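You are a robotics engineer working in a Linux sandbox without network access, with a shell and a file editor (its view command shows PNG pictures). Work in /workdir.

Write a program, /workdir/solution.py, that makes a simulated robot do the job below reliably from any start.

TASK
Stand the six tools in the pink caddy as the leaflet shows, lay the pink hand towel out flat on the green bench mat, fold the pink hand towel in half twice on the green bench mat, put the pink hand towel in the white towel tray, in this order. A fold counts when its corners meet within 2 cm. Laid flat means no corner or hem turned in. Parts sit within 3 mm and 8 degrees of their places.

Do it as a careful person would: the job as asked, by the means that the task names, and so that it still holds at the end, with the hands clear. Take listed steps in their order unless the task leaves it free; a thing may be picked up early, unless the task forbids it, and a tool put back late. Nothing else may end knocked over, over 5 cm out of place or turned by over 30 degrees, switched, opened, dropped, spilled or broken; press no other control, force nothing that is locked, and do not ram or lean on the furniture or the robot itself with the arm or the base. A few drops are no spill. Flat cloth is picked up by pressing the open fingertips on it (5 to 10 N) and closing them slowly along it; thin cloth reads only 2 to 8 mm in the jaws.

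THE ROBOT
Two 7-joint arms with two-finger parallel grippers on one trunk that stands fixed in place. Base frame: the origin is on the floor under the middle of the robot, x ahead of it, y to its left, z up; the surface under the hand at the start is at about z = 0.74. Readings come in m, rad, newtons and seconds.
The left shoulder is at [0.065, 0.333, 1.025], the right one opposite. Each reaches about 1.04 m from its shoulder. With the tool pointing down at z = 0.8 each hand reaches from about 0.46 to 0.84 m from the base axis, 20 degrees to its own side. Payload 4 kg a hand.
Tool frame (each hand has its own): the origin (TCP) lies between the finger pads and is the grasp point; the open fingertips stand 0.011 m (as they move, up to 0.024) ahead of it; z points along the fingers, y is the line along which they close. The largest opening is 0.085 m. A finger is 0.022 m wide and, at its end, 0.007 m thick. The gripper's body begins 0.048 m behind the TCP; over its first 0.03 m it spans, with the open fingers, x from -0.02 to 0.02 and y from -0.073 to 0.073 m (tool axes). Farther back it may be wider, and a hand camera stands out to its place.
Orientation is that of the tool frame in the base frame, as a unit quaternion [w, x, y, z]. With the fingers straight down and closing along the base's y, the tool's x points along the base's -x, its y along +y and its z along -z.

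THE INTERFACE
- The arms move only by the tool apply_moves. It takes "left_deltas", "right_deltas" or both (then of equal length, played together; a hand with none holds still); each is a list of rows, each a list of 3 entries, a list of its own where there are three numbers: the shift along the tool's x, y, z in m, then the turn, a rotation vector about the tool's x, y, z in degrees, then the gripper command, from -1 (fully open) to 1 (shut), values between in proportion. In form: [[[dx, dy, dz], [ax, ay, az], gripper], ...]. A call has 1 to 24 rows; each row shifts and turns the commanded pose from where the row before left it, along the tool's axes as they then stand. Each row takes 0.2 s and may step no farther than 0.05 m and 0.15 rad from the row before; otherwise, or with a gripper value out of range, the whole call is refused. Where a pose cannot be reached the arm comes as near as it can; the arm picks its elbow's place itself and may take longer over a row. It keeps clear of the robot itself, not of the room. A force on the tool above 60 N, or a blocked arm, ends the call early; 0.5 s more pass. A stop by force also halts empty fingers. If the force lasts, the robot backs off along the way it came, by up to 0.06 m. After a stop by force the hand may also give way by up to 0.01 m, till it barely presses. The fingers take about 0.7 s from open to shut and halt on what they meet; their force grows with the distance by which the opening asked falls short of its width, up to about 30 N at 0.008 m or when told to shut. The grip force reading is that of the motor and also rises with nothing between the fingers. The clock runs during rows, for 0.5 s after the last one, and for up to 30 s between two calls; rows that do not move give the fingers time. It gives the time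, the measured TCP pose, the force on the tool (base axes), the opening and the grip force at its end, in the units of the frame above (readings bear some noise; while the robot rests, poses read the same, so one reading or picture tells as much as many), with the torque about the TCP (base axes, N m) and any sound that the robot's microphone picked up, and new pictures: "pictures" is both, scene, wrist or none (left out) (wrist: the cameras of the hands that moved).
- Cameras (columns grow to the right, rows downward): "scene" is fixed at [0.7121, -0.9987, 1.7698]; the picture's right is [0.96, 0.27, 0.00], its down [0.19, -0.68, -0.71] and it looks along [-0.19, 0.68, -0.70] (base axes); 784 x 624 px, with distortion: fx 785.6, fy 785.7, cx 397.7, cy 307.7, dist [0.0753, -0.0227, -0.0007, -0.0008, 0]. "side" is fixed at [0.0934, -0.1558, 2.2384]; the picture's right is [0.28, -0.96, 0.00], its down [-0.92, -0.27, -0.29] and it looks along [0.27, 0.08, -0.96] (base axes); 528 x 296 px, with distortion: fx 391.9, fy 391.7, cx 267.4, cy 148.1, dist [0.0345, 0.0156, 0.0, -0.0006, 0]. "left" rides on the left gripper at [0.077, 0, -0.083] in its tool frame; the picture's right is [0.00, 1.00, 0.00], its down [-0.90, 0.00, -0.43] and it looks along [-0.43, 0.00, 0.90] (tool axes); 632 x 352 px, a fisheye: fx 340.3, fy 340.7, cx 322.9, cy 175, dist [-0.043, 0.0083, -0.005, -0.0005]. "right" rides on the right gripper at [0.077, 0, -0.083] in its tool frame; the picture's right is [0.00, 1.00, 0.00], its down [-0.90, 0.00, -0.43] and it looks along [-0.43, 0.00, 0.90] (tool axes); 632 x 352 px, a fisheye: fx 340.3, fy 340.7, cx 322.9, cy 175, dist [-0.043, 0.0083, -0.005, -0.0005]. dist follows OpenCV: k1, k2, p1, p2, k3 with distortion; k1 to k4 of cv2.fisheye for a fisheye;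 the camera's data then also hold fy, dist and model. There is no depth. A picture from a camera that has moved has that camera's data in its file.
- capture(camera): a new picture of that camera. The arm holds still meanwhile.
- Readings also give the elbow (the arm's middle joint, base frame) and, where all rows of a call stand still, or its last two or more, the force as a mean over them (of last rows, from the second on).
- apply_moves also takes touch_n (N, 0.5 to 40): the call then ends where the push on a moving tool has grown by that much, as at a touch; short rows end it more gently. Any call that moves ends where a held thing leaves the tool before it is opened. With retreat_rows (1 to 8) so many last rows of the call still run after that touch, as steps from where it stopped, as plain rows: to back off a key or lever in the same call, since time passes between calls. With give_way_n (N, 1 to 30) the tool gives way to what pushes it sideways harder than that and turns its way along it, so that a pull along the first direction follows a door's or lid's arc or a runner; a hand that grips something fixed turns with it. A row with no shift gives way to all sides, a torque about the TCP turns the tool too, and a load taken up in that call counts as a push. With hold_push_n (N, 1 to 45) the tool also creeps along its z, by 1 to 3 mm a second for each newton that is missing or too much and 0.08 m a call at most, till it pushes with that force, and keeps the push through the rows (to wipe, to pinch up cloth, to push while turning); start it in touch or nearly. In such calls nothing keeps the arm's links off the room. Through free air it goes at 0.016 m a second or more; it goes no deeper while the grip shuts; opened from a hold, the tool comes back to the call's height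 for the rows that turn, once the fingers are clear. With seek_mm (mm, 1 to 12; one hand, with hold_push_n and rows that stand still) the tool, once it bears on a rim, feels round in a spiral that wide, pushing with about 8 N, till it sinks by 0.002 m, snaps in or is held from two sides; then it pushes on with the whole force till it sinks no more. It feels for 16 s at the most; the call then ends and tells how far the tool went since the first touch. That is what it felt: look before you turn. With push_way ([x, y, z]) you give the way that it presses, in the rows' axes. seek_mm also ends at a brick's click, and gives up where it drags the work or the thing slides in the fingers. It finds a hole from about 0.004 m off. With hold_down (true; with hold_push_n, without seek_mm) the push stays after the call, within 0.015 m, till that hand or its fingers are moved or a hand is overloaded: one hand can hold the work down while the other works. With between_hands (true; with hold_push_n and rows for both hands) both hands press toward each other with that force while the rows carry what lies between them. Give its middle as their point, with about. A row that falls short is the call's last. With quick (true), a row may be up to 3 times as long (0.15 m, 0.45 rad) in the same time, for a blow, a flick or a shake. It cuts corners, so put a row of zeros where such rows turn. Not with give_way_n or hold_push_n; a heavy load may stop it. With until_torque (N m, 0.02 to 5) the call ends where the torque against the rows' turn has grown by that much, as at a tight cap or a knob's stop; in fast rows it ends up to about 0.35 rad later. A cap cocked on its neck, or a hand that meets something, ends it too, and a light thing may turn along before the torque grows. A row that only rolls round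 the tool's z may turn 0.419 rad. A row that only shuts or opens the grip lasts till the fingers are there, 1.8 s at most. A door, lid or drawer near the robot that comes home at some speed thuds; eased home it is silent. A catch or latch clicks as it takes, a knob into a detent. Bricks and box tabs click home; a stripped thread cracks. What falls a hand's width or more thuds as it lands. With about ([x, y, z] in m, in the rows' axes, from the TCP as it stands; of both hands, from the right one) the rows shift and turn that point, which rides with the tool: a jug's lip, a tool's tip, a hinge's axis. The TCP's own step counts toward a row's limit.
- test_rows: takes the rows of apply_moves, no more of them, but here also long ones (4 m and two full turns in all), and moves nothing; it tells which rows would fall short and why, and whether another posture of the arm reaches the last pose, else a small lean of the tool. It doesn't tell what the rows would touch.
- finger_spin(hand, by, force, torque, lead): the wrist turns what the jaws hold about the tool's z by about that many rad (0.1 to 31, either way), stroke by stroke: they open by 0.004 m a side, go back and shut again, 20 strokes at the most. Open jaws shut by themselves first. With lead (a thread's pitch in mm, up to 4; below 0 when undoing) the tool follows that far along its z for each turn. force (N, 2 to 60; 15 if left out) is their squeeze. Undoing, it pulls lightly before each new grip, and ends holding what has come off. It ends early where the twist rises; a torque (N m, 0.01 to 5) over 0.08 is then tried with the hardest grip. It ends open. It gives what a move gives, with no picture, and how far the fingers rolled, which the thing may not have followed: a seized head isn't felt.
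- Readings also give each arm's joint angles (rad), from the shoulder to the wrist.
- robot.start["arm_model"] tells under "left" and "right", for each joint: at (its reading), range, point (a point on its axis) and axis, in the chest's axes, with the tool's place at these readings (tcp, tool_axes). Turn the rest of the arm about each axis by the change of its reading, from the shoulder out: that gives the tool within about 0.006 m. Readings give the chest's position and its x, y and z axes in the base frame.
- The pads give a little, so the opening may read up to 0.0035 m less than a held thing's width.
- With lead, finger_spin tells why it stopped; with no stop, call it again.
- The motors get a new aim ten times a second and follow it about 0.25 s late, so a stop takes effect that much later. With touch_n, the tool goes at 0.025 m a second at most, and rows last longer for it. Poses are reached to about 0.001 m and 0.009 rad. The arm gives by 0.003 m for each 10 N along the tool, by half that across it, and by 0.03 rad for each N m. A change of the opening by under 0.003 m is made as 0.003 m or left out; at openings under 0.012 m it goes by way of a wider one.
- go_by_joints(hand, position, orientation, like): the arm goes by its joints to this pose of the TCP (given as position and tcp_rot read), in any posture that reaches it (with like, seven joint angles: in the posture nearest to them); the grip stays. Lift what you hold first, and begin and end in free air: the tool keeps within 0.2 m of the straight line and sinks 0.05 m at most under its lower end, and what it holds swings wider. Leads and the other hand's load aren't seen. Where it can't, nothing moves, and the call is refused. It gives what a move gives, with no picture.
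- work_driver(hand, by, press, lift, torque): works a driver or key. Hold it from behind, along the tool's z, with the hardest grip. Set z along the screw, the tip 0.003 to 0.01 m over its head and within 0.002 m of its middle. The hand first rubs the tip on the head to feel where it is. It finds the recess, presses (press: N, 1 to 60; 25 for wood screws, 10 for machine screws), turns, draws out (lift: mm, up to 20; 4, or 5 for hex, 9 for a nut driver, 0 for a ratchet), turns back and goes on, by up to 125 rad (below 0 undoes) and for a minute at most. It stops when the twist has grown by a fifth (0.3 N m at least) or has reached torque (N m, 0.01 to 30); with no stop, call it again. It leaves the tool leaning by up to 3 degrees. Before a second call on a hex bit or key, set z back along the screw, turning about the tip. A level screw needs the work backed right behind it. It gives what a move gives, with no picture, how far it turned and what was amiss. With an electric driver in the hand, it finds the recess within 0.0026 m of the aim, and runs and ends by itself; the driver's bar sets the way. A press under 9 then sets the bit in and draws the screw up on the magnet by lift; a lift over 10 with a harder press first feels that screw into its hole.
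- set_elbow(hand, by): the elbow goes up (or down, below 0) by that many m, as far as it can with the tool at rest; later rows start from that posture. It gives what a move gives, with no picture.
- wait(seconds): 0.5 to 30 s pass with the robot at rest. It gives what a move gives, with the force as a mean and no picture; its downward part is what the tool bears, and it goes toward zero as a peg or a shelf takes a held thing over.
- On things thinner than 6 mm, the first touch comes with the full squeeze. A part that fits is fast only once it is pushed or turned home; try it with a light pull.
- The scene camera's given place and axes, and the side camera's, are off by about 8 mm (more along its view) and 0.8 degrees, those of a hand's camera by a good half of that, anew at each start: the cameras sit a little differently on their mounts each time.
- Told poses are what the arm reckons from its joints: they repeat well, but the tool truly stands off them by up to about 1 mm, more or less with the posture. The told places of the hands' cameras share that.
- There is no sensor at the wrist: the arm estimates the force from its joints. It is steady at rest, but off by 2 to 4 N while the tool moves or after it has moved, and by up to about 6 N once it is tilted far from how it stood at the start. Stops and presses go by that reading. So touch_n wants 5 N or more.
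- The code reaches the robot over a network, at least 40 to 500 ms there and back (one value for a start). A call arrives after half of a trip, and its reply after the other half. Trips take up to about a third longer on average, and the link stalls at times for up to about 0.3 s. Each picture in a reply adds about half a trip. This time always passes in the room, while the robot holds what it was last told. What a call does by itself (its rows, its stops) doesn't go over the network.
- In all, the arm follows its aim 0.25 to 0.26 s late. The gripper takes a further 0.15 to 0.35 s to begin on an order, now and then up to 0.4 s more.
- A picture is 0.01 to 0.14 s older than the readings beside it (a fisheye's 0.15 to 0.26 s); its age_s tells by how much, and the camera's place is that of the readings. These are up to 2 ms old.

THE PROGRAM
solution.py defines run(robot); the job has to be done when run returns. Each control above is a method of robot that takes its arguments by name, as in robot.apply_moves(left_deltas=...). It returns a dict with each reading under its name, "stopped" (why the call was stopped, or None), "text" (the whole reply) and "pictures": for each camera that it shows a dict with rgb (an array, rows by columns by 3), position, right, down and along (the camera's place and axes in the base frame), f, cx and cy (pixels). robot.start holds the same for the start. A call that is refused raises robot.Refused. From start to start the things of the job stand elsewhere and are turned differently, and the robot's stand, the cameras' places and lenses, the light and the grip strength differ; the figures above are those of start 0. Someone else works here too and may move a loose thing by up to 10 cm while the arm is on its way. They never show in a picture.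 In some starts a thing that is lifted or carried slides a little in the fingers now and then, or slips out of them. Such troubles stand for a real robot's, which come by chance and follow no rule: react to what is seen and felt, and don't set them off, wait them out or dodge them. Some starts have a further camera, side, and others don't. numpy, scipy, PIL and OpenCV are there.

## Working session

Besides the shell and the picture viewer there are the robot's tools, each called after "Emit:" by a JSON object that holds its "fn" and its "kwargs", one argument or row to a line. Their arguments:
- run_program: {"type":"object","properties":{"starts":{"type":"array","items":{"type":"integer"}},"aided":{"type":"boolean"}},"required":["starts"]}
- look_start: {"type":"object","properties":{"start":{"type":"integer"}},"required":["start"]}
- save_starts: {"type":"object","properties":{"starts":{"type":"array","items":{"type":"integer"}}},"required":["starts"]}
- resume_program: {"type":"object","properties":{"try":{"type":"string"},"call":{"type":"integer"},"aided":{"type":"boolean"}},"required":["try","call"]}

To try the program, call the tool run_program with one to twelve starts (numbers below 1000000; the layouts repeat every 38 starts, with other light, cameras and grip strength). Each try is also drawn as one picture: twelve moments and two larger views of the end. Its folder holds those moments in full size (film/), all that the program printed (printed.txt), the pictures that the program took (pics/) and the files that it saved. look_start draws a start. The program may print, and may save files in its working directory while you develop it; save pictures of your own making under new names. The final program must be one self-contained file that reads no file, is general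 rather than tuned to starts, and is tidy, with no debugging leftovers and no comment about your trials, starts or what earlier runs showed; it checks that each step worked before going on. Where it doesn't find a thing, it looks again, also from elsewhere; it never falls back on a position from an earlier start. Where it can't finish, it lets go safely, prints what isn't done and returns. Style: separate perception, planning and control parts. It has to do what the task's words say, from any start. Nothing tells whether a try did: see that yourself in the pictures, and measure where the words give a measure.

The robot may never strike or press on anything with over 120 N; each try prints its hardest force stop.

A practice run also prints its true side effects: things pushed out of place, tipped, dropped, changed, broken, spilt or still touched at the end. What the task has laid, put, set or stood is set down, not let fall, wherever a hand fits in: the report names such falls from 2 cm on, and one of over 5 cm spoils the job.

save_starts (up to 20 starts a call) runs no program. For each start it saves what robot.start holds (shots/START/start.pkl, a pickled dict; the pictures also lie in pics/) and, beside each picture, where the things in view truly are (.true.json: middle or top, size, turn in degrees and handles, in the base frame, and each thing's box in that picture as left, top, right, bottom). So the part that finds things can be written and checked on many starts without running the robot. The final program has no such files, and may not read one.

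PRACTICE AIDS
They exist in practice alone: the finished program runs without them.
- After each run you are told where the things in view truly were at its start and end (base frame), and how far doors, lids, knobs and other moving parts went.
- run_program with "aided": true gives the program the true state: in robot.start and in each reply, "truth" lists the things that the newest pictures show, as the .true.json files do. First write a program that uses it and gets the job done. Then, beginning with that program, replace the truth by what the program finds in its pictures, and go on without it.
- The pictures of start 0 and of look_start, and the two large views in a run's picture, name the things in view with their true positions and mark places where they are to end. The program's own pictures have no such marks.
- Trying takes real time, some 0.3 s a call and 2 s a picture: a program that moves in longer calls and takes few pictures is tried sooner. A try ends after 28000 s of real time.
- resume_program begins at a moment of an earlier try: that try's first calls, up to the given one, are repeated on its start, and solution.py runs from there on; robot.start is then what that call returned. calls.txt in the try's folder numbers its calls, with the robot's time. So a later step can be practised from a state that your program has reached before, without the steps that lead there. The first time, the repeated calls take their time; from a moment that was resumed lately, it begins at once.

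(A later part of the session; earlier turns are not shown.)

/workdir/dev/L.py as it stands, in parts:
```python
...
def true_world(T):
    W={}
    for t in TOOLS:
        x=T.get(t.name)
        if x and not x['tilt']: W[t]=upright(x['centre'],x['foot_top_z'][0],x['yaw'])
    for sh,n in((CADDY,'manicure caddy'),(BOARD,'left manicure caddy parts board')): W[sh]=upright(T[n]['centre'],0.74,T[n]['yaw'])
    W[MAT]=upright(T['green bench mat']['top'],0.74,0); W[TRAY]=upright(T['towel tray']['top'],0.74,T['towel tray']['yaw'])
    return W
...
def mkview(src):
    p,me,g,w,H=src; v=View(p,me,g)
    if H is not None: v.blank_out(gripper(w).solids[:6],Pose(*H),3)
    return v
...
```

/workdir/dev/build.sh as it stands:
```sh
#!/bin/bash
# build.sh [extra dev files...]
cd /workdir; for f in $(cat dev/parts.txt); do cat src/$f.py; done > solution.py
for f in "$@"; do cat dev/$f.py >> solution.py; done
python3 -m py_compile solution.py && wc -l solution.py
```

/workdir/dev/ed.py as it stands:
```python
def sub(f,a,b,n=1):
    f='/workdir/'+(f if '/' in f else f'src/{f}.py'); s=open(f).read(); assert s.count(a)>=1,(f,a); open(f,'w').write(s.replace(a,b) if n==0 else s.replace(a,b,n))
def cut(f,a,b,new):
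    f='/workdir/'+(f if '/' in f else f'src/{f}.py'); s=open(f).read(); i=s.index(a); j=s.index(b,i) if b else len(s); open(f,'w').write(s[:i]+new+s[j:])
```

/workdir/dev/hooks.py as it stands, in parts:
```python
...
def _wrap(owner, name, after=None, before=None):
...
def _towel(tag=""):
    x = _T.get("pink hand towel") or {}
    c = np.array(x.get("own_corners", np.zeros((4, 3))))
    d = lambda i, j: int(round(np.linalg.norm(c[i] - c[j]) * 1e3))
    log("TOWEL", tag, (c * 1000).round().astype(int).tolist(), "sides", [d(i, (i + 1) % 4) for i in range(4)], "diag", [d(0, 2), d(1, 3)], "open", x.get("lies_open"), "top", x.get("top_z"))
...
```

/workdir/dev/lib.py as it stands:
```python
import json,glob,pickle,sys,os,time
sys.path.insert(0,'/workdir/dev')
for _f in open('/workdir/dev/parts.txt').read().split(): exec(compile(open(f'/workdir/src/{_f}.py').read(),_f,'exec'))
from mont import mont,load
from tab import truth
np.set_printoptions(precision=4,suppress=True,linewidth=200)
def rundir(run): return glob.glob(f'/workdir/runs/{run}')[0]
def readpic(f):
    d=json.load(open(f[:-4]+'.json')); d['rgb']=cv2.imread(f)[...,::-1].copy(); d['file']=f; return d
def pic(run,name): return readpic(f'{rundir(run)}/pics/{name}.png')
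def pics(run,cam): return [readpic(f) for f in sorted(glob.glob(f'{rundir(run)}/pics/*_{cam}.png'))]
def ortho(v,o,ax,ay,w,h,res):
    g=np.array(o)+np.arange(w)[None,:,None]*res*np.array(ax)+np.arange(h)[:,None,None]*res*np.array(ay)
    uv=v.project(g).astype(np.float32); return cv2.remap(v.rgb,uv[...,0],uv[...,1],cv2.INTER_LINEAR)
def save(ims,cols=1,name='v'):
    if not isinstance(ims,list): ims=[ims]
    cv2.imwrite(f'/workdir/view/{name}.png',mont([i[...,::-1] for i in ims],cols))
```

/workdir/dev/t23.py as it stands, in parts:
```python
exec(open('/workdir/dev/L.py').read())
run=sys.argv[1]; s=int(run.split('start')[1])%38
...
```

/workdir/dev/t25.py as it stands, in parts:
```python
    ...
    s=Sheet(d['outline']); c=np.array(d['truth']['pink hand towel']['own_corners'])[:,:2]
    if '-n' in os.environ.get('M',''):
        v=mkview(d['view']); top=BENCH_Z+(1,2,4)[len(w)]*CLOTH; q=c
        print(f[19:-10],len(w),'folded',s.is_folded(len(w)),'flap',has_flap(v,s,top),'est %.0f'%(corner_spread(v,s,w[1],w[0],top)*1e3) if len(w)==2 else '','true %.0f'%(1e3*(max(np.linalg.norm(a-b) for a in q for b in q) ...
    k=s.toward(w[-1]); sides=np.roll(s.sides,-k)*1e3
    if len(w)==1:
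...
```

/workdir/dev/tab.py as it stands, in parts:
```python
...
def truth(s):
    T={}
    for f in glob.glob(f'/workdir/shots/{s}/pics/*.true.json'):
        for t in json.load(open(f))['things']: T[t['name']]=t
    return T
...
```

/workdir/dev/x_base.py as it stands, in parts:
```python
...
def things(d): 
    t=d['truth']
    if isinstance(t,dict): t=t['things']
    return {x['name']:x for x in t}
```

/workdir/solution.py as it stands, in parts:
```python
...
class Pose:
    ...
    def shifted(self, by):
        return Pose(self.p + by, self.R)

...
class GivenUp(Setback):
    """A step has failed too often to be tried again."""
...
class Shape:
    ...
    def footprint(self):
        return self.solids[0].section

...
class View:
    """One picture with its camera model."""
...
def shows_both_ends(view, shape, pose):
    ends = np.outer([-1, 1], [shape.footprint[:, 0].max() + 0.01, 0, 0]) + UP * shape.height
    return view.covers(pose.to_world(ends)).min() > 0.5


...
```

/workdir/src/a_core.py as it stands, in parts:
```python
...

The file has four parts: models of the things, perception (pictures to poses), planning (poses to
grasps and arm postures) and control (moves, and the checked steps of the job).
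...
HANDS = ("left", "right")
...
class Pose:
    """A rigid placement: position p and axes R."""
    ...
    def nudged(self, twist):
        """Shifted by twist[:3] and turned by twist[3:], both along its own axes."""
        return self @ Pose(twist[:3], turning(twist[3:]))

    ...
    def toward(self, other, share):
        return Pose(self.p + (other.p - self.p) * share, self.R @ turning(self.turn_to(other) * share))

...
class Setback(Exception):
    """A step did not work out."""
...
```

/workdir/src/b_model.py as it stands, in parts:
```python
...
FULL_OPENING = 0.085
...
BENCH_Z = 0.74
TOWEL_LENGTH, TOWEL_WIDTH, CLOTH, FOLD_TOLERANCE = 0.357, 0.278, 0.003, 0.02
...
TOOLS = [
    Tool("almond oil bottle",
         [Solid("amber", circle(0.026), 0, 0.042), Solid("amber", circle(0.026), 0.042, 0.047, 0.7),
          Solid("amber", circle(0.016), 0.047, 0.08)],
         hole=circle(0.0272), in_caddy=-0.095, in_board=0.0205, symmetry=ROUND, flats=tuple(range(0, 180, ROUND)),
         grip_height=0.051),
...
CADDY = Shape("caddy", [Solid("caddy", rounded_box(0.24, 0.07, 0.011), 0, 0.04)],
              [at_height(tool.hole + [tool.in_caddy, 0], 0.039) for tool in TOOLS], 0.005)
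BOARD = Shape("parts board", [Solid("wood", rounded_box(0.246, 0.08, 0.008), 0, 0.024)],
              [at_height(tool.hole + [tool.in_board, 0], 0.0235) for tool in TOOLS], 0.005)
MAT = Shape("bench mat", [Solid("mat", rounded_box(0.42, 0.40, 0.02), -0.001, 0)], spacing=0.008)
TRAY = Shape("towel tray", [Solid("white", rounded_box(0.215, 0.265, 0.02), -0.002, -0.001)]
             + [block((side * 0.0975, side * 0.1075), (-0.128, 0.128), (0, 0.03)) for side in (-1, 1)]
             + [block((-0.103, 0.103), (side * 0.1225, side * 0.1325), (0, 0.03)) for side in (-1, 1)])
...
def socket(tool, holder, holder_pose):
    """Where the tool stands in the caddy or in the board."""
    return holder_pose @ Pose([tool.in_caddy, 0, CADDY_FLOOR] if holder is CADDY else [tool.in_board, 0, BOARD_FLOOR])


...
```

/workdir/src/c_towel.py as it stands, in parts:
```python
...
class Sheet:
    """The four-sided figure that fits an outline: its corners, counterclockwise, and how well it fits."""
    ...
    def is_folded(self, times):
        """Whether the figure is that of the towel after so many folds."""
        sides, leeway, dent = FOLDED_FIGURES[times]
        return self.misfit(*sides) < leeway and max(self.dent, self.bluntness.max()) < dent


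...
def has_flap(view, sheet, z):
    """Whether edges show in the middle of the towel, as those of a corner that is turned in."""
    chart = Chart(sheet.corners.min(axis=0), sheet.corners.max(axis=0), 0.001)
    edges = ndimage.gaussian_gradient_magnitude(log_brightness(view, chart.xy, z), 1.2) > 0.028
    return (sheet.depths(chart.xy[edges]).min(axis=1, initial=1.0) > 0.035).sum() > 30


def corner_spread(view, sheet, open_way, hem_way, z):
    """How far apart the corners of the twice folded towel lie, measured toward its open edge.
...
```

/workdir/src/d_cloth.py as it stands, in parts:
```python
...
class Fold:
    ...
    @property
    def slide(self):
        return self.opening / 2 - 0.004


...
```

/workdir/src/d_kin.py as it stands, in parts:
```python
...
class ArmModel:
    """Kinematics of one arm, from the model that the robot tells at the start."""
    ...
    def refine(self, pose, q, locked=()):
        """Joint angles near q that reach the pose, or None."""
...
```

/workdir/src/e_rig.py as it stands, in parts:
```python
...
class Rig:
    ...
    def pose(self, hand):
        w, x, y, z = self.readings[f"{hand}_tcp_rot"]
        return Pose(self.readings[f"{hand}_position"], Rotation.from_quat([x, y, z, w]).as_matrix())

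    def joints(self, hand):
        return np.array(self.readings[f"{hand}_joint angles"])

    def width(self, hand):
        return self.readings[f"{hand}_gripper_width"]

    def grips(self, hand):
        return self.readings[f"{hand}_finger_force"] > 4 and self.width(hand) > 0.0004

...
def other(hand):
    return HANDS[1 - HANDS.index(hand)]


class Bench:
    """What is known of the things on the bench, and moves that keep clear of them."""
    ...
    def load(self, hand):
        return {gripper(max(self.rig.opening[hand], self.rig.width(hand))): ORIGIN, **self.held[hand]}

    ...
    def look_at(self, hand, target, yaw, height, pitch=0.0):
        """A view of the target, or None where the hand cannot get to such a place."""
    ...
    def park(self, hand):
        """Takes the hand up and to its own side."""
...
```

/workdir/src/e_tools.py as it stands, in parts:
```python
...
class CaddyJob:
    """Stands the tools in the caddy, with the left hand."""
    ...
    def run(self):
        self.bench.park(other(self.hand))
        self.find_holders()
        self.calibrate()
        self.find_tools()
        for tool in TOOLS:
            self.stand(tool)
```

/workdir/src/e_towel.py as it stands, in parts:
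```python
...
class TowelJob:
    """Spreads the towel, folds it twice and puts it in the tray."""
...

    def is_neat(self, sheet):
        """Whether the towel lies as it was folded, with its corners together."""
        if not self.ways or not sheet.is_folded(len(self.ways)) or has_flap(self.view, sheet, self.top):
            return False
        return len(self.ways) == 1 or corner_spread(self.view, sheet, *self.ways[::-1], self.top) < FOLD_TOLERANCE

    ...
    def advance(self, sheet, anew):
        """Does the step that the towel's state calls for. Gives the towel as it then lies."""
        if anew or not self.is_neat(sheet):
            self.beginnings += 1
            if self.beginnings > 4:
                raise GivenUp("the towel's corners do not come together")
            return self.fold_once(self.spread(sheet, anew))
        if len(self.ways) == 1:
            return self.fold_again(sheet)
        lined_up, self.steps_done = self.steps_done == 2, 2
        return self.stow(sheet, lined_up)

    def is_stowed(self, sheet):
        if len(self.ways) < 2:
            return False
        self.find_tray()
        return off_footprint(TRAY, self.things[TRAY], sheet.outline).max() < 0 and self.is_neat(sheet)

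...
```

```bash
cd /workdir && cat dev/all.sh && python3 - <<'EOF'
exec(open('/workdir/dev/ed.py').read())
cut('dev/t25.py',"    k=s.toward(w[-1])","    k=s.toward(w[-1])","""    if '-n' in os.environ.get('M',''):
        v=mkview(d['view']); top=BENCH_Z+(1,2,4)[len(w)]*CLOTH; q=c
        print(f[19:-10],len(w),'folded',s.is_folded(len(w)),'flap',has_flap(v,s,top),'est %.0f'%(corner_spread(v,s,w[1],w[0],top)*1e3) if len(w)==2 else '','true %.0f'%(1e3*(max(np.linalg.norm(a-b) for a in q for b in q) if len(w)==2 else max(np.linalg.norm(q[i]-q[3-i]) for i in(0,1))))); continue
""")
EOF
M=-n timeout 100 python3 dev/t25.py '067_*' '065_*' | awk '$4=="False" || $6=="True" || ($2==2 && $8>15) || $NF>20'; timeout 200 dev/all.sh dev/t12.py 2>&1 | cut -c1-200
```

```text
#!/bin/bash
cd /workdir; (timeout 570 python3 $1 $(seq 0 2 27) > /tmp/a.txt 2>&1 &  timeout 570 python3 $1 $(seq 1 2 27) > /tmp/b.txt 2>&1; wait); sort -n /tmp/a.txt /tmp/b.txt | cut -c1-${2:-260}
tart62/d310 2 folded True flap True est 8 true 17
tart103/d089 1 folded True flap False  true 21
tart103/d170 2 folded True flap False est 15 true 24
tart76/d103 2 folded True flap False est 6 true 21
tart76/d124 2 folded True flap False est 8 true 21
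tart79/d124 2 folded True flap False est 10 true 25
tart79/d146 2 folded True flap False est 15 true 28
tart81/d086 1 folded False flap False  true 37
tart83/d169 2 folded True flap False est 15 true 23
0 [ 0.49 -0.07] l90c0.0 r90c0.0 w0 d0.00 x0.55 | r-180c0.0 w90 d0.00 | r turn -10 len 0.13 pitch 0 0s | r170c0.0 w-100 lean 38 slant -0 2s
1 [ 0.64 -0.12] l90c0.0 r90c0.0 w-0 d0.06 x0.64 | r-180c0.0 w90 d0.00 | r turn -20 len 0.16 pitch 0 0s | r-20c0.0 w-110 lean 38 slant 0 3s
2 [ 0.64 -0.02] l90c0.0 r90c0.0 w-0 d0.03 x0.67 | r-180c0.0 w90 d0.00 | r turn -4 len 0.20 pitch 0 0s | r176c0.0 w-94 lean 38 slant -0 3s
3 [ 0.64 -0.12] l90c0.0 r90c0.0 w-0 d0.03 x0.67 | r-180c0.0 w90 d0.00 | r turn -25 len 0.19 pitch 0 0s | r-25c0.0 w-115 lean 20 slant -0 3s
4 [0.54 0.03] l90c0.0 r90c0.0 w0 d0.00 x0.60 | r-180c0.0 w90 d0.00 | r turn -8 len 0.14 pitch 0 0s | r-8c0.0 w-98 lean 38 slant -0 3s
5 [ 0.69 -0.07] l90c0.0 r90c0.0 w-0 d0.09 x0.66 | r-180c0.0 w90 d0.00 | r turn -1 len 0.12 pitch 0 0s | r179c0.0 w-91 lean 38 slant 0 3s
6 [ 0.64 -0.12] l90c0.0 r90c0.0 w-0 d0.03 x0.67 | r-180c0.0 w90 d0.00 | r turn -1 len 0.16 pitch 0 0s | r179c0.0 w-91 lean 38 slant 0 3s
7 [0.64 0.08] l90c0.0 r90c0.0 w0 d0.03 x0.67 | r-180c0.0 w90 d0.00 | r turn -8 len 0.17 pitch 12 0s | r-8c0.0 w-98 lean 20 slant -0 2s
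8 [ 0.54 -0.02] r-90c0.0 l-90c0.0 w180 d0.00 x0.44 | r-180c0.0 w90 d0.00 | r turn 22 len 0.18 pitch 0 0s | r-158c0.0 w-68 lean 38 slant 0 2s
9 [0.64 0.08] l90c0.0 r90c0.0 w0 d0.03 x0.67 | r-180c0.0 w90 d0.00 | l turn -1 len 0.19 pitch 0 0s | r179c0.0 w-91 lean 38 slant 0 2s
10 [ 0.54 -0.02] r-90c0.0 l-90c0.0 w180 d0.00 x0.44 | r-180c0.0 w90 d0.00 | r turn 10 len 0.19 pitch 0 0s | r-170c0.0 w-80 lean 38 slant -0 2s
11 [ 0.59 -0.07] l87c0.0 r87c0.0 w-3 d0.00 x0.65 | r177c0.0 w87 d0.00 | r turn -20 len 0.16 pitch 0 0s | r-23c0.0 w-113 lean 38 slant 0 2s
12 [0.54 0.18] r-92c1.2 l-90c0.0 w-180 d0.00 x0.44 | r-180c0.0 w90 d0.00 | r turn 7 len 0.14 pitch 0 0s | r7c0.0 w-83 lean 38 slant 0 1s
13 [ 0.59 -0.07] l87c0.0 r87c0.0 w-3 d0.12 x0.53 | r177c0.0 w87 d0.00 | r turn 31 len 0.16 pitch 0 0s | r-152c0.0 w-62 lean 38 slant 0 4s
14 [ 0.54 -0.02] r-90c0.0 l-90c0.0 w180 d0.00 x0.44 | r-180c0.0 w90 d0.00 | r turn 12 len 0.15 pitch 0 0s | r-168c0.0 w-78 lean 38 slant 0 2s
15 [ 0.69 -0.07] l90c0.0 r90c0.0 w0 d0.12 x0.63 | r-180c0.0 w90 d0.00 | r turn 23 len 0.15 pitch 0 0s | r-157c0.0 w-67 lean 38 slant -0 4s
16 [0.59 0.03] r-91c0.6 l-89c0.6 w-180 d0.00 x0.49 | r180c0.0 w90 d0.00 | r turn 12 len 0.19 pitch 0 0s | r-168c0.0 w-78 lean 38 slant -0 2s
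17 [ 0.64 -0.02] l90c0.0 r90c0.0 w-0 d0.03 x0.67 | r-180c0.0 w90 d0.00 | r turn -13 len 0.15 pitch 0 0s | r-13c0.0 w-103 lean 38 slant 0 3s
18 [ 0.64 -0.07] l93c0.0 r93c0.0 w3 d0.06 x0.64 | r-177c0.0 w93 d0.00 | r turn 25 len 0.21 pitch 0 0s | r-152c0.0 w-62 lean 38 slant -0 4s
19 [ 0.59 -0.07] r-90c0.0 l-88c1.2 w180 d0.00 x0.49 | r-180c0.0 w90 d0.00 | r turn -27 len 0.31 pitch 0 0s | r-27c0.0 w-117 lean 30 slant -0 2s
20 [ 0.44 -0.12] r-90c0.0 l-90c0.0 w180 d0.00 x0.34 | r-180c0.0 w90 d0.00 | r turn 28 len 0.19 pitch 0 0s | r-152c0.0 w-62 lean 38 slant 0 2s
21 [0.59 0.03] r-92c1.2 l-89c0.6 w-180 d0.00 x0.49 | r180c0.0 w90 d0.00 | r turn -25 len 0.24 pitch 0 0s | r-25c0.0 w-115 lean 38 slant -0 1s
22 [ 0.64 -0.07] l87c0.0 r87c0.0 w-3 d0.06 x0.64 | r177c0.0 w87 d0.00 | r turn -22 len 0.17 pitch 0 0s | r-25c0.0 w-115 lean 38 slant 0 3s
23 [0.49 0.13] l92c1.2 r91c0.6 w-0 d0.00 x0.55 | r180c0.0 w90 d0.00 | r turn 14 len 0.23 pitch 0 0s | r-166c0.0 w-76 lean 38 slant -0 1s
24 [ 0.54 -0.12] l90c0.0 r90c0.0 w-0 d0.00 x0.60 | r0c0.0 w-90 d0.00 | r turn -174 len 0.16 pitch 0 0s | r-174c0.0 w-84 lean 38 slant -0 4s
25 [ 0.54 -0.02] r-90c0.0 l-90c0.0 w180 d0.00 x0.44 | r-180c0.0 w90 d0.00 | r turn -22 len 0.27 pitch 0 0s | r-22c0.0 w-112 lean 38 slant 0 2s
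26 [ 0.49 -0.07] l93c0.0 r93c0.0 w3 d0.00 x0.55 | r-177c0.0 w93 d0.04 | r turn -31 len 0.12 pitch 0 0s | r-28c0.0 w-118 lean 38 slant -0 2s
27 [0.49 0.03] l91c0.6 r90c0.0 w-0 d0.00 x0.55 | r-180c0.0 w90 d0.00 | r turn -14 len 0.13 pitch 0 0s | r-14c0.0 w-104 lean 38 slant 0 1s
```

```bash
cd /workdir && python3 - <<'EOF'
exec(open('/workdir/dev/ed.py').read())
cut('e_towel','    def is_neat(self, sheet):','    def slide(self','''    def corners_meet(self, sheet):
        if not self.ways or not sheet.is_folded(len(self.ways)):
            return False
        return len(self.ways) == 1 or corner_spread(self.view, sheet, *self.ways[::-1], self.top) < FOLD_TOLERANCE

''')
sub('e_towel','if anew or not self.is_neat(sheet):','if anew or not self.corners_meet(sheet) or has_flap(self.view, sheet, self.top):')
sub('e_towel','< 0 and self.is_neat(sheet)','< 0 and self.corners_meet(sheet)')
sub('e_rig','''    def grips(self, hand):''','''    def grips(self, hand):''')
EOF
cat > dev/fake.py <<'EOF'
exec(open('/workdir/dev/L.py').read())
run_=sys.argv[1]; s=int(run_.split('start')[1])%38
shapes={x.name:x for x in [MAT,TRAY,CADDY,BOARD]+TOOLS}
dumps=[pickle.load(open(f,'rb')) for f in sorted(glob.glob(f'{rundir(run_)}/d*_towel.pkl'))]
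dumps=[dumps[int(k)] for k in sys.argv[2:]] or dumps
class Fake:
    class Refused(Exception): pass
    def __init__(s_): s_.start=load(s); s_.r=dict(s_.start); s_.A={h:ArmModel(s_.start,h) for h in HANDS}; s_.n=0
    def pose(s_,h):
        w,x,y,z=s_.r[h+'_tcp_rot']; return Pose(s_.r[h+'_position'],Rotation.from_quat([x,y,z,w]).as_matrix())
    def put(s_,h,P,q):
        x,y,z,w=Rotation.from_matrix(P.R).as_quat(); s_.r.update({h+'_position':P.p,h+'_tcp_rot':[w,x,y,z],h+'_joint angles':q})
    def apply_moves(s_,**k):
        s_.r=dict(s_.r,stopped=None); s_.n+=1
        for h in HANDS:
            P=s_.pose(h); q=np.array(s_.r[h+'_joint angles'])
            for d,a,g in k.get(h+'_deltas',[]):
                assert np.linalg.norm(d)<=.05 and np.linalg.norm(np.radians(a))<=.15
                P=P.nudged(np.r_[d,np.radians(a)]); q2=s_.A[h].refine(P,q); q=q if q2 is None else q2
                s_.r[h+'_gripper_width']=max(.004,(1-g)/2*FULL_OPENING); s_.r[h+'_finger_force']=30*(g>.95)
            s_.put(h,P,q)
        if s_.n==int(os.environ.get('SLIP',-1)): s_.r['stopped']='the held thing left the tool'
        return s_.r
    def go_by_joints(s_,hand,position,orientation,like):
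        s_.r=dict(s_.r,stopped=None); w,x,y,z=orientation; s_.put(hand,Pose(position,Rotation.from_quat([x,y,z,w]).as_matrix()),np.array(like)); return s_.r
    def capture(s_,camera): return {'pictures':{camera:dumps[0]['view'][0]}}
def look(self,target=None,eye='left'):
    self.bench.park(other(eye)); d=dumps.pop(0) if len(dumps)>1 else dumps[0]; self.bench.look_at(eye,self.things[MAT].p,180,.5,8)
    self.view=mkview(d['view']); print('look',self.ways,self.steps_done,round(time.time()-t0)); return Sheet(d['outline'])
TowelJob.look=look; TowelJob.calibrate=lambda s:None; corner_offset=lambda *a:np.zeros(2)
def fm(self): self.things.update({shapes[n]:Pose(*P) for n,P in dumps[0]['things'].items()}); self.things.update({t:socket(t,CADDY,self.things[CADDY]) for t in TOOLS})
Bench.find_mat=fm; CaddyJob.run=lambda s:s.seated.extend(TOOLS)
_i=Setback.__init__
def _sb(self,*a): print('SETBACK',*a)
Setback.__init__=_sb
t0=time.time(); run(Fake()); print('end')
EOF
(timeout 200 python3 -u dev/fake.py 067_start84 0 1 2 3 4 5 6 > /tmp/a.txt 2>&1 &); timeout 100 python3 -u dev/fake.py 067_start81 2 3 2 3 2 3 2 3 2 3 2 3 2>&1 | tail -20; cat /tmp/a.txt
```

```text
look [] 0 0
look [-0.6046829816973235] 1 10
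look [] 0 12
look [-0.6046829816973235] 1 17
look [] 0 19
look [-0.6046829816973235] 1 23
look [] 0 25
look [-0.6046829816973235] 1 31
SETBACK the towel's corners do not come together
Stopped, as the towel's corners do not come together. Not done: folding it twice; putting it in the tray.
end
look [] 0 0
look [] 0 4
look [] 0 6
look [-179.70691354200162] 1 8
look [-179.70691354200162, 89.35576968962151] 1 8
look [-161.25775732228345, 107.80492590933967] 2 10
look [-161.25775732228345, 107.80492590933967] 2 11
end
```

```bash
cd /workdir && cat > dev/lim.py <<'EOF'
def _limit(rig, *a, **k):
    if _time.time() - _t0 > 3300: raise GivenUp("time")
_wrap(Rig, "call", None, _limit)
EOF
dev/build.sh hooks film lim && python3 -c "
import importlib.util as u,os; os.chdir('/tmp'); s=u.spec_from_file_location('s','/workdir/solution.py'); m=u.module_from_spec(s); s.loader.exec_module(m); print('ok')"; python3 - <<'EOF'
exec(open('/workdir/dev/L.py').read())
P=pics('014_start42','left'); v=View(P[1],None,View(P[0]).grey); W=true_world(truth(4))
print(shows_both_ends(v,CADDY,W[CADDY]),shows_both_ends(v,CADDY,W[CADDY].shifted([-.036,0,0])),shows_both_ends(v,BOARD,W[BOARD]),CADDY.footprint.max(0),BOARD.footprint.max(0))
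EOF
```

```text
2750 solution.py
ok
False False True [0.12  0.035] [0.123 0.04 ]
```

Emit:
{"fn": "run_program", "kwargs": {
  "starts": [118,119,127,129,140,141,117,121,136,138,126,137],
  "aided": true
}}

```text
start 118: the program ran to its end; ended at 1296 s after 505 calls; force stops 0; side effects: none; picture: runs/068_start118/film.png
truly, at the start (base frame, m): manicure caddy middle [0.609, 0.422, 0.76], turned 173.0 degrees; almond oil bottle middle [0.35, 0.253, 0.78], turned -128.0 degrees; shine block middle [0.427, 0.246, 0.789], turned -87.0 degrees; glass nail file middle [0.425, 0.286, 0.806], turned -87.0 degrees; dusting brush middle [0.417, 0.451, 0.793], turned -87.0 degrees; corrector pen middle [0.422, 0.368, 0.8], turned -87.0 degrees; balm stick middle [0.419, 0.408, 0.781], turned -87.0 degrees; pink hand towel middle [0.513, -0.022, 0.759], its own corners [[0.512, 0.018, 0.743], [0.422, -0.074, 0.743], [0.625, -0.108, 0.743], [0.646, 0.084, 0.744]], 40% lying open; green bench mat top [0.538, 0.03, 0.74], turned -90.0 degrees; towel tray top [0.492, -0.213, 0.744], turned -98.0 degrees; white towel tray middle [0.492, -0.213, 0.755], turned -98.0 degrees; left manicure caddy parts board middle [0.422, 0.348, 0.752], turned -87.0 degrees
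truly, at the end (base frame, m): manicure caddy middle [0.609, 0.422, 0.76], turned 173.0 degrees; almond oil bottle middle [0.704, 0.411, 0.792], turned -135.0 degrees; shine block middle [0.664, 0.415, 0.797], turned -7.0 degrees; glass nail file middle [0.628, 0.42, 0.815], turned -7.0 degrees; dusting brush middle [0.592, 0.424, 0.802], turned -67.0 degrees; corrector pen middle [0.557, 0.43, 0.808], turned -67.0 degrees; balm stick middle [0.516, 0.433, 0.789], turned -7.0 degrees; pink hand towel middle [0.525, -0.003, 0.752], its own corners [[0.616, 0.042, 0.743], [0.616, 0.042, 0.761], [0.609, 0.057, 0.757], [0.615, 0.057, 0.748]], 27% lying open; green bench mat top [0.538, 0.03, 0.74], turned -90.0 degrees; towel tray top [0.491, -0.216, 0.744], turned -99.0 degrees; white towel tray middle [0.491, -0.216, 0.755], turned -99.0 degrees
Stopped, as time. Not done: putting it in the tray.

start 119: the program ran to its end; ended at 726 s after 281 calls; force stops 0; side effects: none; picture: runs/068_start119/film.png
truly, at the start (base frame, m): manicure caddy middle [0.731, 0.299, 0.76], turned 70.0 degrees; almond oil bottle middle [0.576, 0.391, 0.78], turned -121.0 degrees; shine block middle [0.502, 0.172, 0.785], turned -177.0 degrees; glass nail file middle [0.571, 0.16, 0.806], turned -92.0 degrees; dusting brush middle [0.578, 0.325, 0.793], turned -92.0 degrees; corrector pen middle [0.576, 0.242, 0.8], turned -92.0 degrees; balm stick middle [0.576, 0.282, 0.781], turned -92.0 degrees; pink hand towel middle [0.614, -0.074, 0.759], its own corners [[0.59, -0.046, 0.743], [0.582, -0.171, 0.743], [0.776, -0.06, 0.743], [0.604, 0.065, 0.765]], 38% lying open; green bench mat top [0.688, -0.07, 0.74], turned -90.0 degrees; towel tray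 top [0.65, -0.36, 0.744], turned -91.0 degrees; left manicure caddy parts board middle [0.574, 0.222, 0.752], turned -92.0 degrees; white towel tray middle [0.65, -0.36, 0.755], turned -91.0 degrees
truly, at the end (base frame, m): manicure caddy middle [0.731, 0.299, 0.76], turned 70.0 degrees; almond oil bottle middle [0.698, 0.21, 0.792], turned -108.0 degrees; shine block middle [0.712, 0.247, 0.797], turned -110.0 degrees; glass nail file middle [0.724, 0.282, 0.815], turned -110.0 degrees; dusting brush middle [0.738, 0.315, 0.802], turned -110.0 degrees; corrector pen middle [0.753, 0.352, 0.808], turned -51.0 degrees; balm stick middle [0.764, 0.387, 0.789], turned -111.0 degrees; pink hand towel middle [0.654, -0.365, 0.757], its own corners [[0.588, -0.276, 0.757], [0.589, -0.281, 0.751], [0.583, -0.286, 0.747], [0.589, -0.291, 0.764]], 26% lying open; green bench mat top [0.688, -0.07, 0.74], turned -90.0 degrees; towel tray top [0.65, -0.36, 0.744], turned -91.0 degrees; left manicure caddy parts board middle [0.573, 0.222, 0.752], turned -92.0 degrees; white towel tray middle [0.65, -0.36, 0.755], turned -91.0 degrees

start 127: the program ran to its end; ended at 1324 s after 461 calls; force stops 0; side effects: none; picture: runs/068_start127/film.png
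truly, at the start (base frame, m): manicure caddy middle [0.659, 0.189, 0.76], turned 129.0 degrees; almond oil bottle middle [0.443, 0.216, 0.784], turned -102.0 degrees; shine block middle [0.493, 0.396, 0.785], turned 103.0 degrees; glass nail file middle [0.434, 0.176, 0.806], turned -102.0 degrees; dusting brush middle [0.424, 0.398, 0.789], turned -122.0 degrees; corrector pen middle [0.453, 0.256, 0.8], turned -102.0 degrees; balm stick middle [0.459, 0.296, 0.781], turned -102.0 degrees; pink hand towel middle [0.537, -0.06, 0.758], its own corners [[0.514, -0.027, 0.743], [0.475, -0.144, 0.743], [0.679, -0.074, 0.744], [0.604, 0.096, 0.744]], 40% lying open; green bench mat top [0.588, -0.07, 0.74], turned -90.0 degrees; towel tray top [0.573, -0.33, 0.744], turned -62.0 degrees; left manicure caddy parts board middle [0.447, 0.237, 0.752], turned -102.0 degrees; white towel tray middle [0.573, -0.33, 0.755], turned -62.0 degrees
truly, at the end (base frame, m): manicure caddy middle [0.657, 0.19, 0.76], turned 129.0 degrees; almond oil bottle middle [0.717, 0.116, 0.792], turned -110.0 degrees; shine block middle [0.692, 0.147, 0.797], turned 40.0 degrees; glass nail file middle [0.668, 0.175, 0.815], turned -51.0 degrees; dusting brush middle [0.646, 0.203, 0.802], turned -110.0 degrees; corrector pen middle [0.625, 0.232, 0.808], turned -111.0 degrees; balm stick middle [0.598, 0.263, 0.789], turned -51.0 degrees; pink hand towel middle [0.541, -0.066, 0.748], its own corners [[0.427, -0.249, 0.751], [0.683, -0.21, 0.765], [0.67, 0.103, 0.743], [0.4, 0.101, 0.743]], 88% lying open; green bench mat top [0.588, -0.07, 0.74], turned -90.0 degrees; towel tray top [0.574, -0.331, 0.744], turned -62.0 degrees; left manicure caddy parts board middle [0.448, 0.237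, 0.752], turned -102.0 degrees; white towel tray middle [0.574, -0.331, 0.755], turned -62.0 degrees
Stopped, as time. Not done: laying the towel out flat; folding it twice; putting it in the tray.

start 129: the program ran to its end; ended at 758 s after 285 calls; force stops 0; side effects: none; picture: runs/068_start129/film.png
truly, at the start (base frame, m): manicure caddy middle [0.702, 0.353, 0.76], turned -82.0 degrees; almond oil bottle middle [0.614, 0.15, 0.78], turned 170.0 degrees; shine block middle [0.589, 0.211, 0.789], turned -80.0 degrees; glass nail file middle [0.582, 0.251, 0.806], turned -80.0 degrees; dusting brush middle [0.525, 0.283, 0.789], turned 67.0 degrees; corrector pen middle [0.569, 0.332, 0.8], turned -80.0 degrees; balm stick middle [0.561, 0.371, 0.781], turned -80.0 degrees; pink hand towel middle [0.681, -0.09, 0.757], its own corners [[0.661, -0.065, 0.743], [0.657, -0.187, 0.743], [0.841, -0.097, 0.743], [0.716, 0.069, 0.745]], 43% lying open; green bench mat top [0.688, -0.07, 0.74], turned -90.0 degrees; towel tray top [0.675, -0.316, 0.744], turned -67.0 degrees; left manicure caddy parts board middle [0.571, 0.312, 0.752], turned -80.0 degrees; white towel tray middle [0.675, -0.316, 0.755], turned -67.0 degrees
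truly, at the end (base frame, m): manicure caddy middle [0.702, 0.353, 0.76], turned -82.0 degrees; almond oil bottle middle [0.689, 0.447, 0.792], turned 176.0 degrees; shine block middle [0.694, 0.408, 0.797], turned -82.0 degrees; glass nail file middle [0.7, 0.371, 0.815], turned -82.0 degrees; dusting brush middle [0.653, 0.323, 0.778], turned 80.0 degrees; corrector pen middle [0.711, 0.299, 0.808], turned -82.0 degrees; balm stick middle [0.715, 0.26, 0.789], turned -82.0 degrees; pink hand towel middle [0.684, -0.33, 0.758], its own corners [[0.742, -0.243, 0.752], [0.745, -0.24, 0.757], [0.745, -0.257, 0.767], [0.747, -0.243, 0.747]], 25% lying open; green bench mat top [0.688, -0.07, 0.74], turned -90.0 degrees; towel tray top [0.675, -0.316, 0.744], turned -67.0 degrees; left manicure caddy parts board middle [0.57, 0.312, 0.752], turned -80.0 degrees; white towel tray middle [0.675, -0.316, 0.755], turned -67.0 degrees

start 140: the program ran to its end; ended at 778 s after 315 calls; force stops 0; side effects: none; picture: runs/068_start140/film.png
truly, at the start (base frame, m): manicure caddy middle [0.55, 0.162, 0.76], turned 170.0 degrees; almond oil bottle middle [0.372, 0.308, 0.78], turned 107.0 degrees; shine block middle [0.379, 0.231, 0.785], turned 175.0 degrees; glass nail file middle [0.331, 0.159, 0.806], turned -85.0 degrees; dusting brush middle [0.316, 0.323, 0.793], turned -85.0 degrees; corrector pen middle [0.325, 0.241, 0.8], turned -85.0 degrees; balm stick middle [0.32, 0.28, 0.781], turned -85.0 degrees; pink hand towel middle [0.463, -0.076, 0.757], its own corners [[0.451, -0.045, 0.743], [0.399, -0.153, 0.744], [0.603, -0.122, 0.743], [0.562, 0.069, 0.745]], 45% lying open; green bench mat top [0.488, -0.07, 0.74],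 turned -90.0 degrees; towel tray top [0.474, -0.335, 0.744], turned -118.0 degrees; left manicure caddy parts board middle [0.325, 0.221, 0.752], turned -85.0 degrees; white towel tray middle [0.474, -0.335, 0.755], turned -118.0 degrees
truly, at the end (base frame, m): manicure caddy middle [0.542, 0.16, 0.76], turned 170.0 degrees; almond oil bottle middle [0.635, 0.145, 0.792], turned 157.0 degrees; shine block middle [0.596, 0.151, 0.797], turned 170.0 degrees; glass nail file middle [0.56, 0.159, 0.815], turned -10.0 degrees; dusting brush middle [0.524, 0.163, 0.802], turned -70.0 degrees; corrector pen middle [0.489, 0.17, 0.808], turned -70.0 degrees; balm stick middle [0.449, 0.176, 0.789], turned -10.0 degrees; pink hand towel middle [0.469, -0.343, 0.757], its own corners [[0.575, -0.328, 0.752], [0.577, -0.321, 0.758], [0.573, -0.334, 0.769], [0.576, -0.332, 0.747]], 26% lying open; green bench mat top [0.488, -0.07, 0.74], turned -90.0 degrees; towel tray top [0.474, -0.335, 0.744], turned -118.0 degrees; left manicure caddy parts board middle [0.325, 0.221, 0.752], turned -85.0 degrees; white towel tray middle [0.474, -0.335, 0.755], turned -118.0 degrees

start 141: the program ran to its end; ended at 732 s after 284 calls; force stops 0; side effects: none; picture: runs/068_start141/film.png
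truly, at the start (base frame, m): manicure caddy middle [0.549, 0.468, 0.76], turned -19.0 degrees; almond oil bottle middle [0.299, 0.432, 0.78], turned -148.0 degrees; shine block middle [0.423, 0.326, 0.785], turned 30.0 degrees; glass nail file middle [0.363, 0.299, 0.806], turned -88.0 degrees; dusting brush middle [0.359, 0.464, 0.793], turned -88.0 degrees; corrector pen middle [0.362, 0.381, 0.8], turned -88.0 degrees; balm stick middle [0.36, 0.421, 0.781], turned -88.0 degrees; pink hand towel middle [0.485, 0.031, 0.757], its own corners [[0.473, 0.061, 0.743], [0.416, -0.041, 0.743], [0.622, -0.021, 0.743], [0.576, 0.17, 0.745]], 42% lying open; green bench mat top [0.488, 0.03, 0.74], turned -90.0 degrees; towel tray top [0.48, -0.206, 0.744], turned -104.0 degrees; white towel tray middle [0.48, -0.206, 0.755], turned -104.0 degrees; left manicure caddy parts board middle [0.362, 0.361, 0.752], turned -88.0 degrees
truly, at the end (base frame, m): manicure caddy middle [0.549, 0.468, 0.76], turned -19.0 degrees; almond oil bottle middle [0.459, 0.499, 0.792], turned -138.0 degrees; shine block middle [0.497, 0.486, 0.797], turned -20.0 degrees; glass nail file middle [0.532, 0.473, 0.815], turned -19.0 degrees; dusting brush middle [0.565, 0.462, 0.802], turned -79.0 degrees; corrector pen middle [0.602, 0.448, 0.808], turned -139.0 degrees; balm stick middle [0.638, 0.437, 0.789], turned -20.0 degrees; pink hand towel middle [0.478, -0.206, 0.757], its own corners [[0.576, -0.166, 0.752], [0.576, -0.155, 0.757], [0.574, -0.172, 0.764], [0.575, -0.17, 0.747]], 26% lying open; green bench mat top [0.488, 0.03, 0.74], turned -90.0 degrees; towel tray top [0.48, -0.206, 0.744], turned -104.0 degrees; left manicure caddy parts board middle [0.361, 0.361, 0.752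], turned -89.0 degrees; white towel tray middle [0.48, -0.206, 0.755], turned -104.0 degrees

start 117: the program ran to its end; ended at 790 s after 298 calls; force stops 0; side effects: towel oil on the floor; picture: runs/068_start117/film.png
truly, at the start (base frame, m): manicure caddy middle [0.706, 0.183, 0.76], turned 149.0 degrees; almond oil bottle middle [0.453, 0.327, 0.78], turned 55.0 degrees; shine block middle [0.527, 0.119, 0.789], turned -86.0 degrees; glass nail file middle [0.524, 0.159, 0.806], turned -86.0 degrees; dusting brush middle [0.563, 0.326, 0.789], turned 120.0 degrees; corrector pen middle [0.52, 0.241, 0.8], turned -86.0 degrees; balm stick middle [0.516, 0.281, 0.781], turned -86.0 degrees; pink hand towel middle [0.632, -0.148, 0.756], its own corners [[0.62, -0.109, 0.743], [0.563, -0.224, 0.743], [0.741, -0.284, 0.743], [0.751, -0.018, 0.746]], 49% lying open; green bench mat top [0.638, -0.12, 0.74], turned -90.0 degrees; towel tray top [0.657, -0.426, 0.744], turned -115.0 degrees; left manicure caddy parts board middle [0.52, 0.221, 0.752], turned -86.0 degrees; white towel tray middle [0.657, -0.426, 0.755], turned -115.0 degrees
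truly, at the end (base frame, m): manicure caddy middle [0.706, 0.183, 0.76], turned 149.0 degrees; almond oil bottle middle [0.389, 0.351, 0.013], turned 92.0 degrees; shine block middle [0.527, 0.119, 0.789], turned -86.0 degrees; glass nail file middle [0.524, 0.159, 0.806], turned -86.0 degrees; dusting brush middle [0.563, 0.326, 0.789], turned 120.0 degrees; corrector pen middle [0.52, 0.241, 0.8], turned -86.0 degrees; balm stick middle [0.516, 0.281, 0.781], turned -86.0 degrees; pink hand towel middle [0.632, -0.148, 0.756], its own corners [[0.62, -0.109, 0.743], [0.563, -0.224, 0.743], [0.741, -0.284, 0.743], [0.751, -0.018, 0.746]], 49% lying open; green bench mat top [0.638, -0.12, 0.74], turned -90.0 degrees; towel tray top [0.657, -0.426, 0.744], turned -115.0 degrees; left manicure caddy parts board middle [0.52, 0.221, 0.752], turned -86.0 degrees; white towel tray middle [0.657, -0.426, 0.755], turned -115.0 degrees
Stopped, as the almond oil bottle was not found. Not done: standing the almond oil bottle in the caddy; standing the shine block in the caddy; standing the dusting brush in the caddy; standing the glass nail file in the caddy; standing the balm stick in the caddy; standing the corrector pen in the caddy; laying the towel out flat; folding it twice; putting it in the tray.

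start 121: the program ran to its end; ended at 948 s after 374 calls; force stops 0; side effects: none; picture: runs/068_start121/film.png
truly, at the start (base frame, m): manicure caddy middle [0.675, 0.449, 0.76], turned -104.0 degrees; almond oil bottle middle [0.449, 0.415, 0.78], turned -90.0 degrees; shine block middle [0.452, 0.342, 0.785], turned 103.0 degrees; glass nail file middle [0.508, 0.348, 0.806], turned -90.0 degrees; dusting brush middle [0.56, 0.452, 0.789], turned 18.0 degrees; corrector pen middle [0.509, 0.43, 0.8], turned -90.0 degrees; balm stick middle [0.508, 0.47, 0.781], turned -90.0 degrees; pink hand towel middle [0.617, 0.053, 0.758], its own corners [[0.597, 0.086, 0.743], [0.569, -0.037, 0.743], [0.775, 0.042, 0.743], [0.624, 0.177, 0.746]], 36% lying open; green bench mat top [0.638, 0.08, 0.74], turned -90.0 degrees; towel tray top [0.659, -0.255, 0.744], turned -98.0 degrees; left manicure caddy parts board middle [0.508, 0.41, 0.752], turned -90.0 degrees
truly, at the end (base frame, m): manicure caddy middle [0.675, 0.449, 0.76], turned -104.0 degrees; almond oil bottle middle [0.698, 0.541, 0.792], turned -104.0 degrees; shine block middle [0.689, 0.502, 0.797], turned 166.0 degrees; glass nail file middle [0.678, 0.467, 0.815], turned -104.0 degrees; dusting brush middle [0.671, 0.432, 0.802], turned 16.0 degrees; corrector pen middle [0.664, 0.395, 0.808], turned -104.0 degrees; balm stick middle [0.653, 0.357, 0.789], turned -104.0 degrees; pink hand towel middle [0.66, -0.266, 0.757], its own corners [[0.755, -0.223, 0.752], [0.762, -0.221, 0.758], [0.759, -0.236, 0.764], [0.756, -0.226, 0.747]], 26% lying open; green bench mat top [0.638, 0.08, 0.74], turned -90.0 degrees; towel tray top [0.659, -0.255, 0.744], turned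 -98.0 degrees; left manicure caddy parts board middle [0.507, 0.41, 0.752], turned -90.0 degrees; white towel tray middle [0.659, -0.255, 0.755], turned -98.0 degrees

start 136: the program ran to its end; ended at 385 s after 138 calls; force stops 0; side effects: none; picture: runs/068_start136/film.png
truly, at the start (base frame, m): manicure caddy middle [0.675, 0.201, 0.76], turned 79.0 degrees; almond oil bottle middle [0.566, 0.322, 0.78], turned 136.0 degrees; shine block middle [0.45, 0.283, 0.785], turned 49.0 degrees; glass nail file middle [0.508, 0.198, 0.806], turned -90.0 degrees; dusting brush middle [0.438, 0.422, 0.789], turned 30.0 degrees; corrector pen middle [0.509, 0.28, 0.8], turned -90.0 degrees; balm stick middle [0.508, 0.32, 0.781], turned -90.0 degrees; pink hand towel middle [0.567, -0.069, 0.758], its own corners [[0.546, -0.049, 0.743], [0.545, -0.164, 0.744], [0.738, -0.074, 0.743], [0.601, 0.087, 0.745]], 43% lying open; green bench mat top [0.638, -0.07, 0.74], turned -90.0 degrees; towel tray top [0.595, -0.396, 0.744], turned -115.0 degrees; left manicure caddy parts board middle [0.508, 0.26, 0.752], turned -90.0 degrees; white towel tray middle [0.595, -0.396, 0.755], turned -115.0 degrees
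truly, at the end (base frame, m): manicure caddy middle [0.675, 0.201, 0.76], turned 79.0 degrees; almond oil bottle middle [0.657, 0.107, 0.792], turned 124.0 degrees; shine block middle [0.665, 0.146, 0.797], turned -11.0 degrees; glass nail file middle [0.508, 0.198, 0.806], turned -90.0 degrees; dusting brush middle [0.867, 0.301, 0.752], turned 163.0 degrees; corrector pen middle [0.509, 0.28, 0.8], turned -90.0 degrees; balm stick middle [0.508, 0.32, 0.781], turned -90.0 degrees; pink hand towel middle [0.567, -0.069, 0.758], its own corners [[0.546, -0.049, 0.743], [0.545, -0.164, 0.744], [0.738, -0.074, 0.743], [0.601, 0.087, 0.745]], 43% lying open; green bench mat top [0.638, -0.07, 0.74], turned -90.0 degrees; towel tray top [0.595, -0.396, 0.744], turned -115.0 degrees; left manicure caddy parts board middle [0.508, 0.26, 0.752], turned -90.0 degrees; white towel tray middle [0.595, -0.396, 0.755], turned -115.0 degrees
Stopped, as the dusting brush cannot be gripped where it is. Not done: standing the dusting brush in the caddy; standing the glass nail file in the caddy; standing the balm stick in the caddy; standing the corrector pen in the caddy; laying the towel out flat; folding it twice; putting it in the tray.

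start 138: the program ran to its end; ended at 720 s after 289 calls; force stops 0; side effects: none; picture: runs/068_start138/film.png
truly, at the start (base frame, m): manicure caddy middle [0.573, 0.344, 0.76], turned 90.0 degrees; almond oil bottle middle [0.352, 0.249, 0.78], turned 87.0 degrees; shine block middle [0.413, 0.123, 0.789], turned -94.0 degrees; glass nail file middle [0.416, 0.163, 0.806], turned -94.0 degrees; dusting brush middle [0.466, 0.127, 0.789], turned -142.0 degrees; corrector pen middle [0.423, 0.245, 0.8], turned -94.0 degrees; balm stick middle [0.424, 0.285, 0.781], turned -94.0 degrees; pink hand towel middle [0.46, -0.14, 0.759], its own corners [[0.454, -0.104, 0.743], [0.386, -0.21, 0.743], [0.575, -0.218, 0.759], [0.589, -0.026, 0.744]], 40% lying open; green bench mat top [0.538, -0.12, 0.74], turned -90.0 degrees; towel tray top [0.507, -0.337, 0.744], turned -84.0 degrees; left manicure caddy parts board middle [0.42, 0.225, 0.752], turned -94.0 degrees; white towel tray middle [0.507, -0.337, 0.755], turned -84.0 degrees
truly, at the end (base frame, m): manicure caddy middle [0.573, 0.344, 0.76], turned 90.0 degrees; almond oil bottle middle [0.572, 0.249, 0.792], turned 86.0 degrees; shine block middle [0.573, 0.288, 0.797], turned -90.0 degrees; glass nail file middle [0.571, 0.325, 0.815], turned -90.0 degrees; dusting brush middle [0.573, 0.361, 0.802], turned -149.0 degrees; corrector pen middle [0.575, 0.397, 0.808], turned -150.0 degrees; balm stick middle [0.574, 0.438, 0.789], turned 90.0 degrees; pink hand towel middle [0.505, -0.346, 0.757], its own corners [[0.413, -0.288, 0.76], [0.414, -0.291, 0.753], [0.409, -0.294, 0.747], [0.418, -0.298, 0.765]], 26% lying open; green bench mat top [0.538, -0.12, 0.74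], turned -90.0 degrees; towel tray top [0.507, -0.337, 0.744], turned -84.0 degrees; left manicure caddy parts board middle [0.42, 0.225, 0.752], turned -94.0 degrees; white towel tray middle [0.507, -0.337, 0.755], turned -84.0 degrees

start 126: the program ran to its end; ended at 1277 s after 443 calls; force stops 0; side effects: none; picture: runs/068_start126/film.png
truly, at the start (base frame, m): manicure caddy middle [0.592, 0.485, 0.76], turned -60.0 degrees; almond oil bottle middle [0.356, 0.526, 0.78], turned 89.0 degrees; shine block middle [0.432, 0.415, 0.789], turned -88.0 degrees; glass nail file middle [0.43, 0.455, 0.806], turned -88.0 degrees; dusting brush middle [0.352, 0.409, 0.789], turned 175.0 degrees; corrector pen middle [0.429, 0.537, 0.8], turned -88.0 degrees; balm stick middle [0.426, 0.577, 0.781], turned -88.0 degrees; pink hand towel middle [0.574, 0.147, 0.759], its own corners [[0.567, 0.175, 0.743], [0.518, 0.071, 0.743], [0.723, 0.109, 0.743], [0.606, 0.261, 0.751]], 34% lying open; green bench mat top [0.538, 0.18, 0.74], turned -90.0 degrees; towel tray top [0.509, -0.12, 0.744], turned -83.0 degrees; left manicure caddy parts board middle [0.428, 0.517, 0.752], turned -88.0 degrees; white towel tray middle [0.509, -0.12, 0.755], turned -83.0 degrees
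truly, at the end (base frame, m): manicure caddy middle [0.592, 0.485, 0.76], turned -60.0 degrees; almond oil bottle middle [0.544, 0.567, 0.792], turned 89.0 degrees; shine block middle [0.564, 0.532, 0.797], turned -60.0 degrees; glass nail file middle [0.584, 0.5, 0.815], turned -60.0 degrees; dusting brush middle [0.601, 0.47, 0.802], turned 177.0 degrees; corrector pen middle [0.621, 0.438, 0.808], turned -60.0 degrees; balm stick middle [0.639, 0.403, 0.789], turned -60.0 degrees; pink hand towel middle [0.509, -0.143, 0.758], its own corners [[0.433, -0.096, 0.766], [0.407, -0.103, 0.747], [0.415, -0.103, 0.754], [0.417, -0.081, 0.759]], 27% lying open; green bench mat top [0.538, 0.18, 0.74], turned -90.0 degrees; towel tray top [0.509, -0.12, 0.744], turned -83.0 degrees; left manicure caddy parts board middle [0.428, 0.517, 0.752], turned -88.0 degrees; white towel tray middle [0.509, -0.12, 0.755], turned -83.0 degrees

start 137: the program ran to its end; ended at 710 s after 288 calls; force stops 0; side effects: none; picture: runs/068_start137/film.png
truly, at the start (base frame, m): manicure caddy middle [0.523, 0.567, 0.76], turned 123.0 degrees; almond oil bottle middle [0.257, 0.461, 0.753], turned 90.0 degrees; shine block middle [0.413, 0.329, 0.785], turned -108.0 degrees; glass nail file middle [0.358, 0.398, 0.806], turned -90.0 degrees; dusting brush middle [0.35, 0.597, 0.789], turned 115.0 degrees; corrector pen middle [0.359, 0.48, 0.8], turned -90.0 degrees; balm stick middle [0.358, 0.52, 0.781], turned -90.0 degrees; pink hand towel middle [0.402, 0.11, 0.759], its own corners [[0.399, 0.152, 0.743], [0.329, 0.046, 0.743], [0.527, -0.002, 0.743], [0.43, 0.203, 0.751]], 37% lying open; green bench mat top [0.488, 0.13, 0.74], turned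 -90.0 degrees; towel tray top [0.479, -0.223, 0.744], turned -76.0 degrees; left manicure caddy parts board middle [0.358, 0.46, 0.752], turned -90.0 degrees; manicure caddy leaflet middle [0.816, 0.048, 0.873], turned -74.0 degrees; white towel tray middle [0.479, -0.223, 0.755], turned -76.0 degrees
truly, at the end (base frame, m): manicure caddy middle [0.523, 0.567, 0.76], turned 123.0 degrees; almond oil bottle middle [0.575, 0.488, 0.792], turned -140.0 degrees; shine block middle [0.553, 0.521, 0.797], turned -147.0 degrees; glass nail file middle [0.532, 0.551, 0.815], turned -57.0 degrees; dusting brush middle [0.513, 0.582, 0.802], turned 120.0 degrees; corrector pen middle [0.495, 0.613, 0.808], turned -117.0 degrees; balm stick middle [0.471, 0.646, 0.789], turned 123.0 degrees; pink hand towel middle [0.483, -0.228, 0.757], its own corners [[0.548, -0.145, 0.751], [0.543, -0.135, 0.758], [0.55, -0.152, 0.765], [0.552, -0.149, 0.747]], 26% lying open; green bench mat top [0.488, 0.13, 0.74], turned -90.0 degrees; towel tray top [0.479, -0.223, 0.744], turned -76.0 degrees; left manicure caddy parts board middle [0.358, 0.46, 0.752], turned -90.0 degrees; white towel tray middle [0.479, -0.223, 0.755], turned -76.0 degrees
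```

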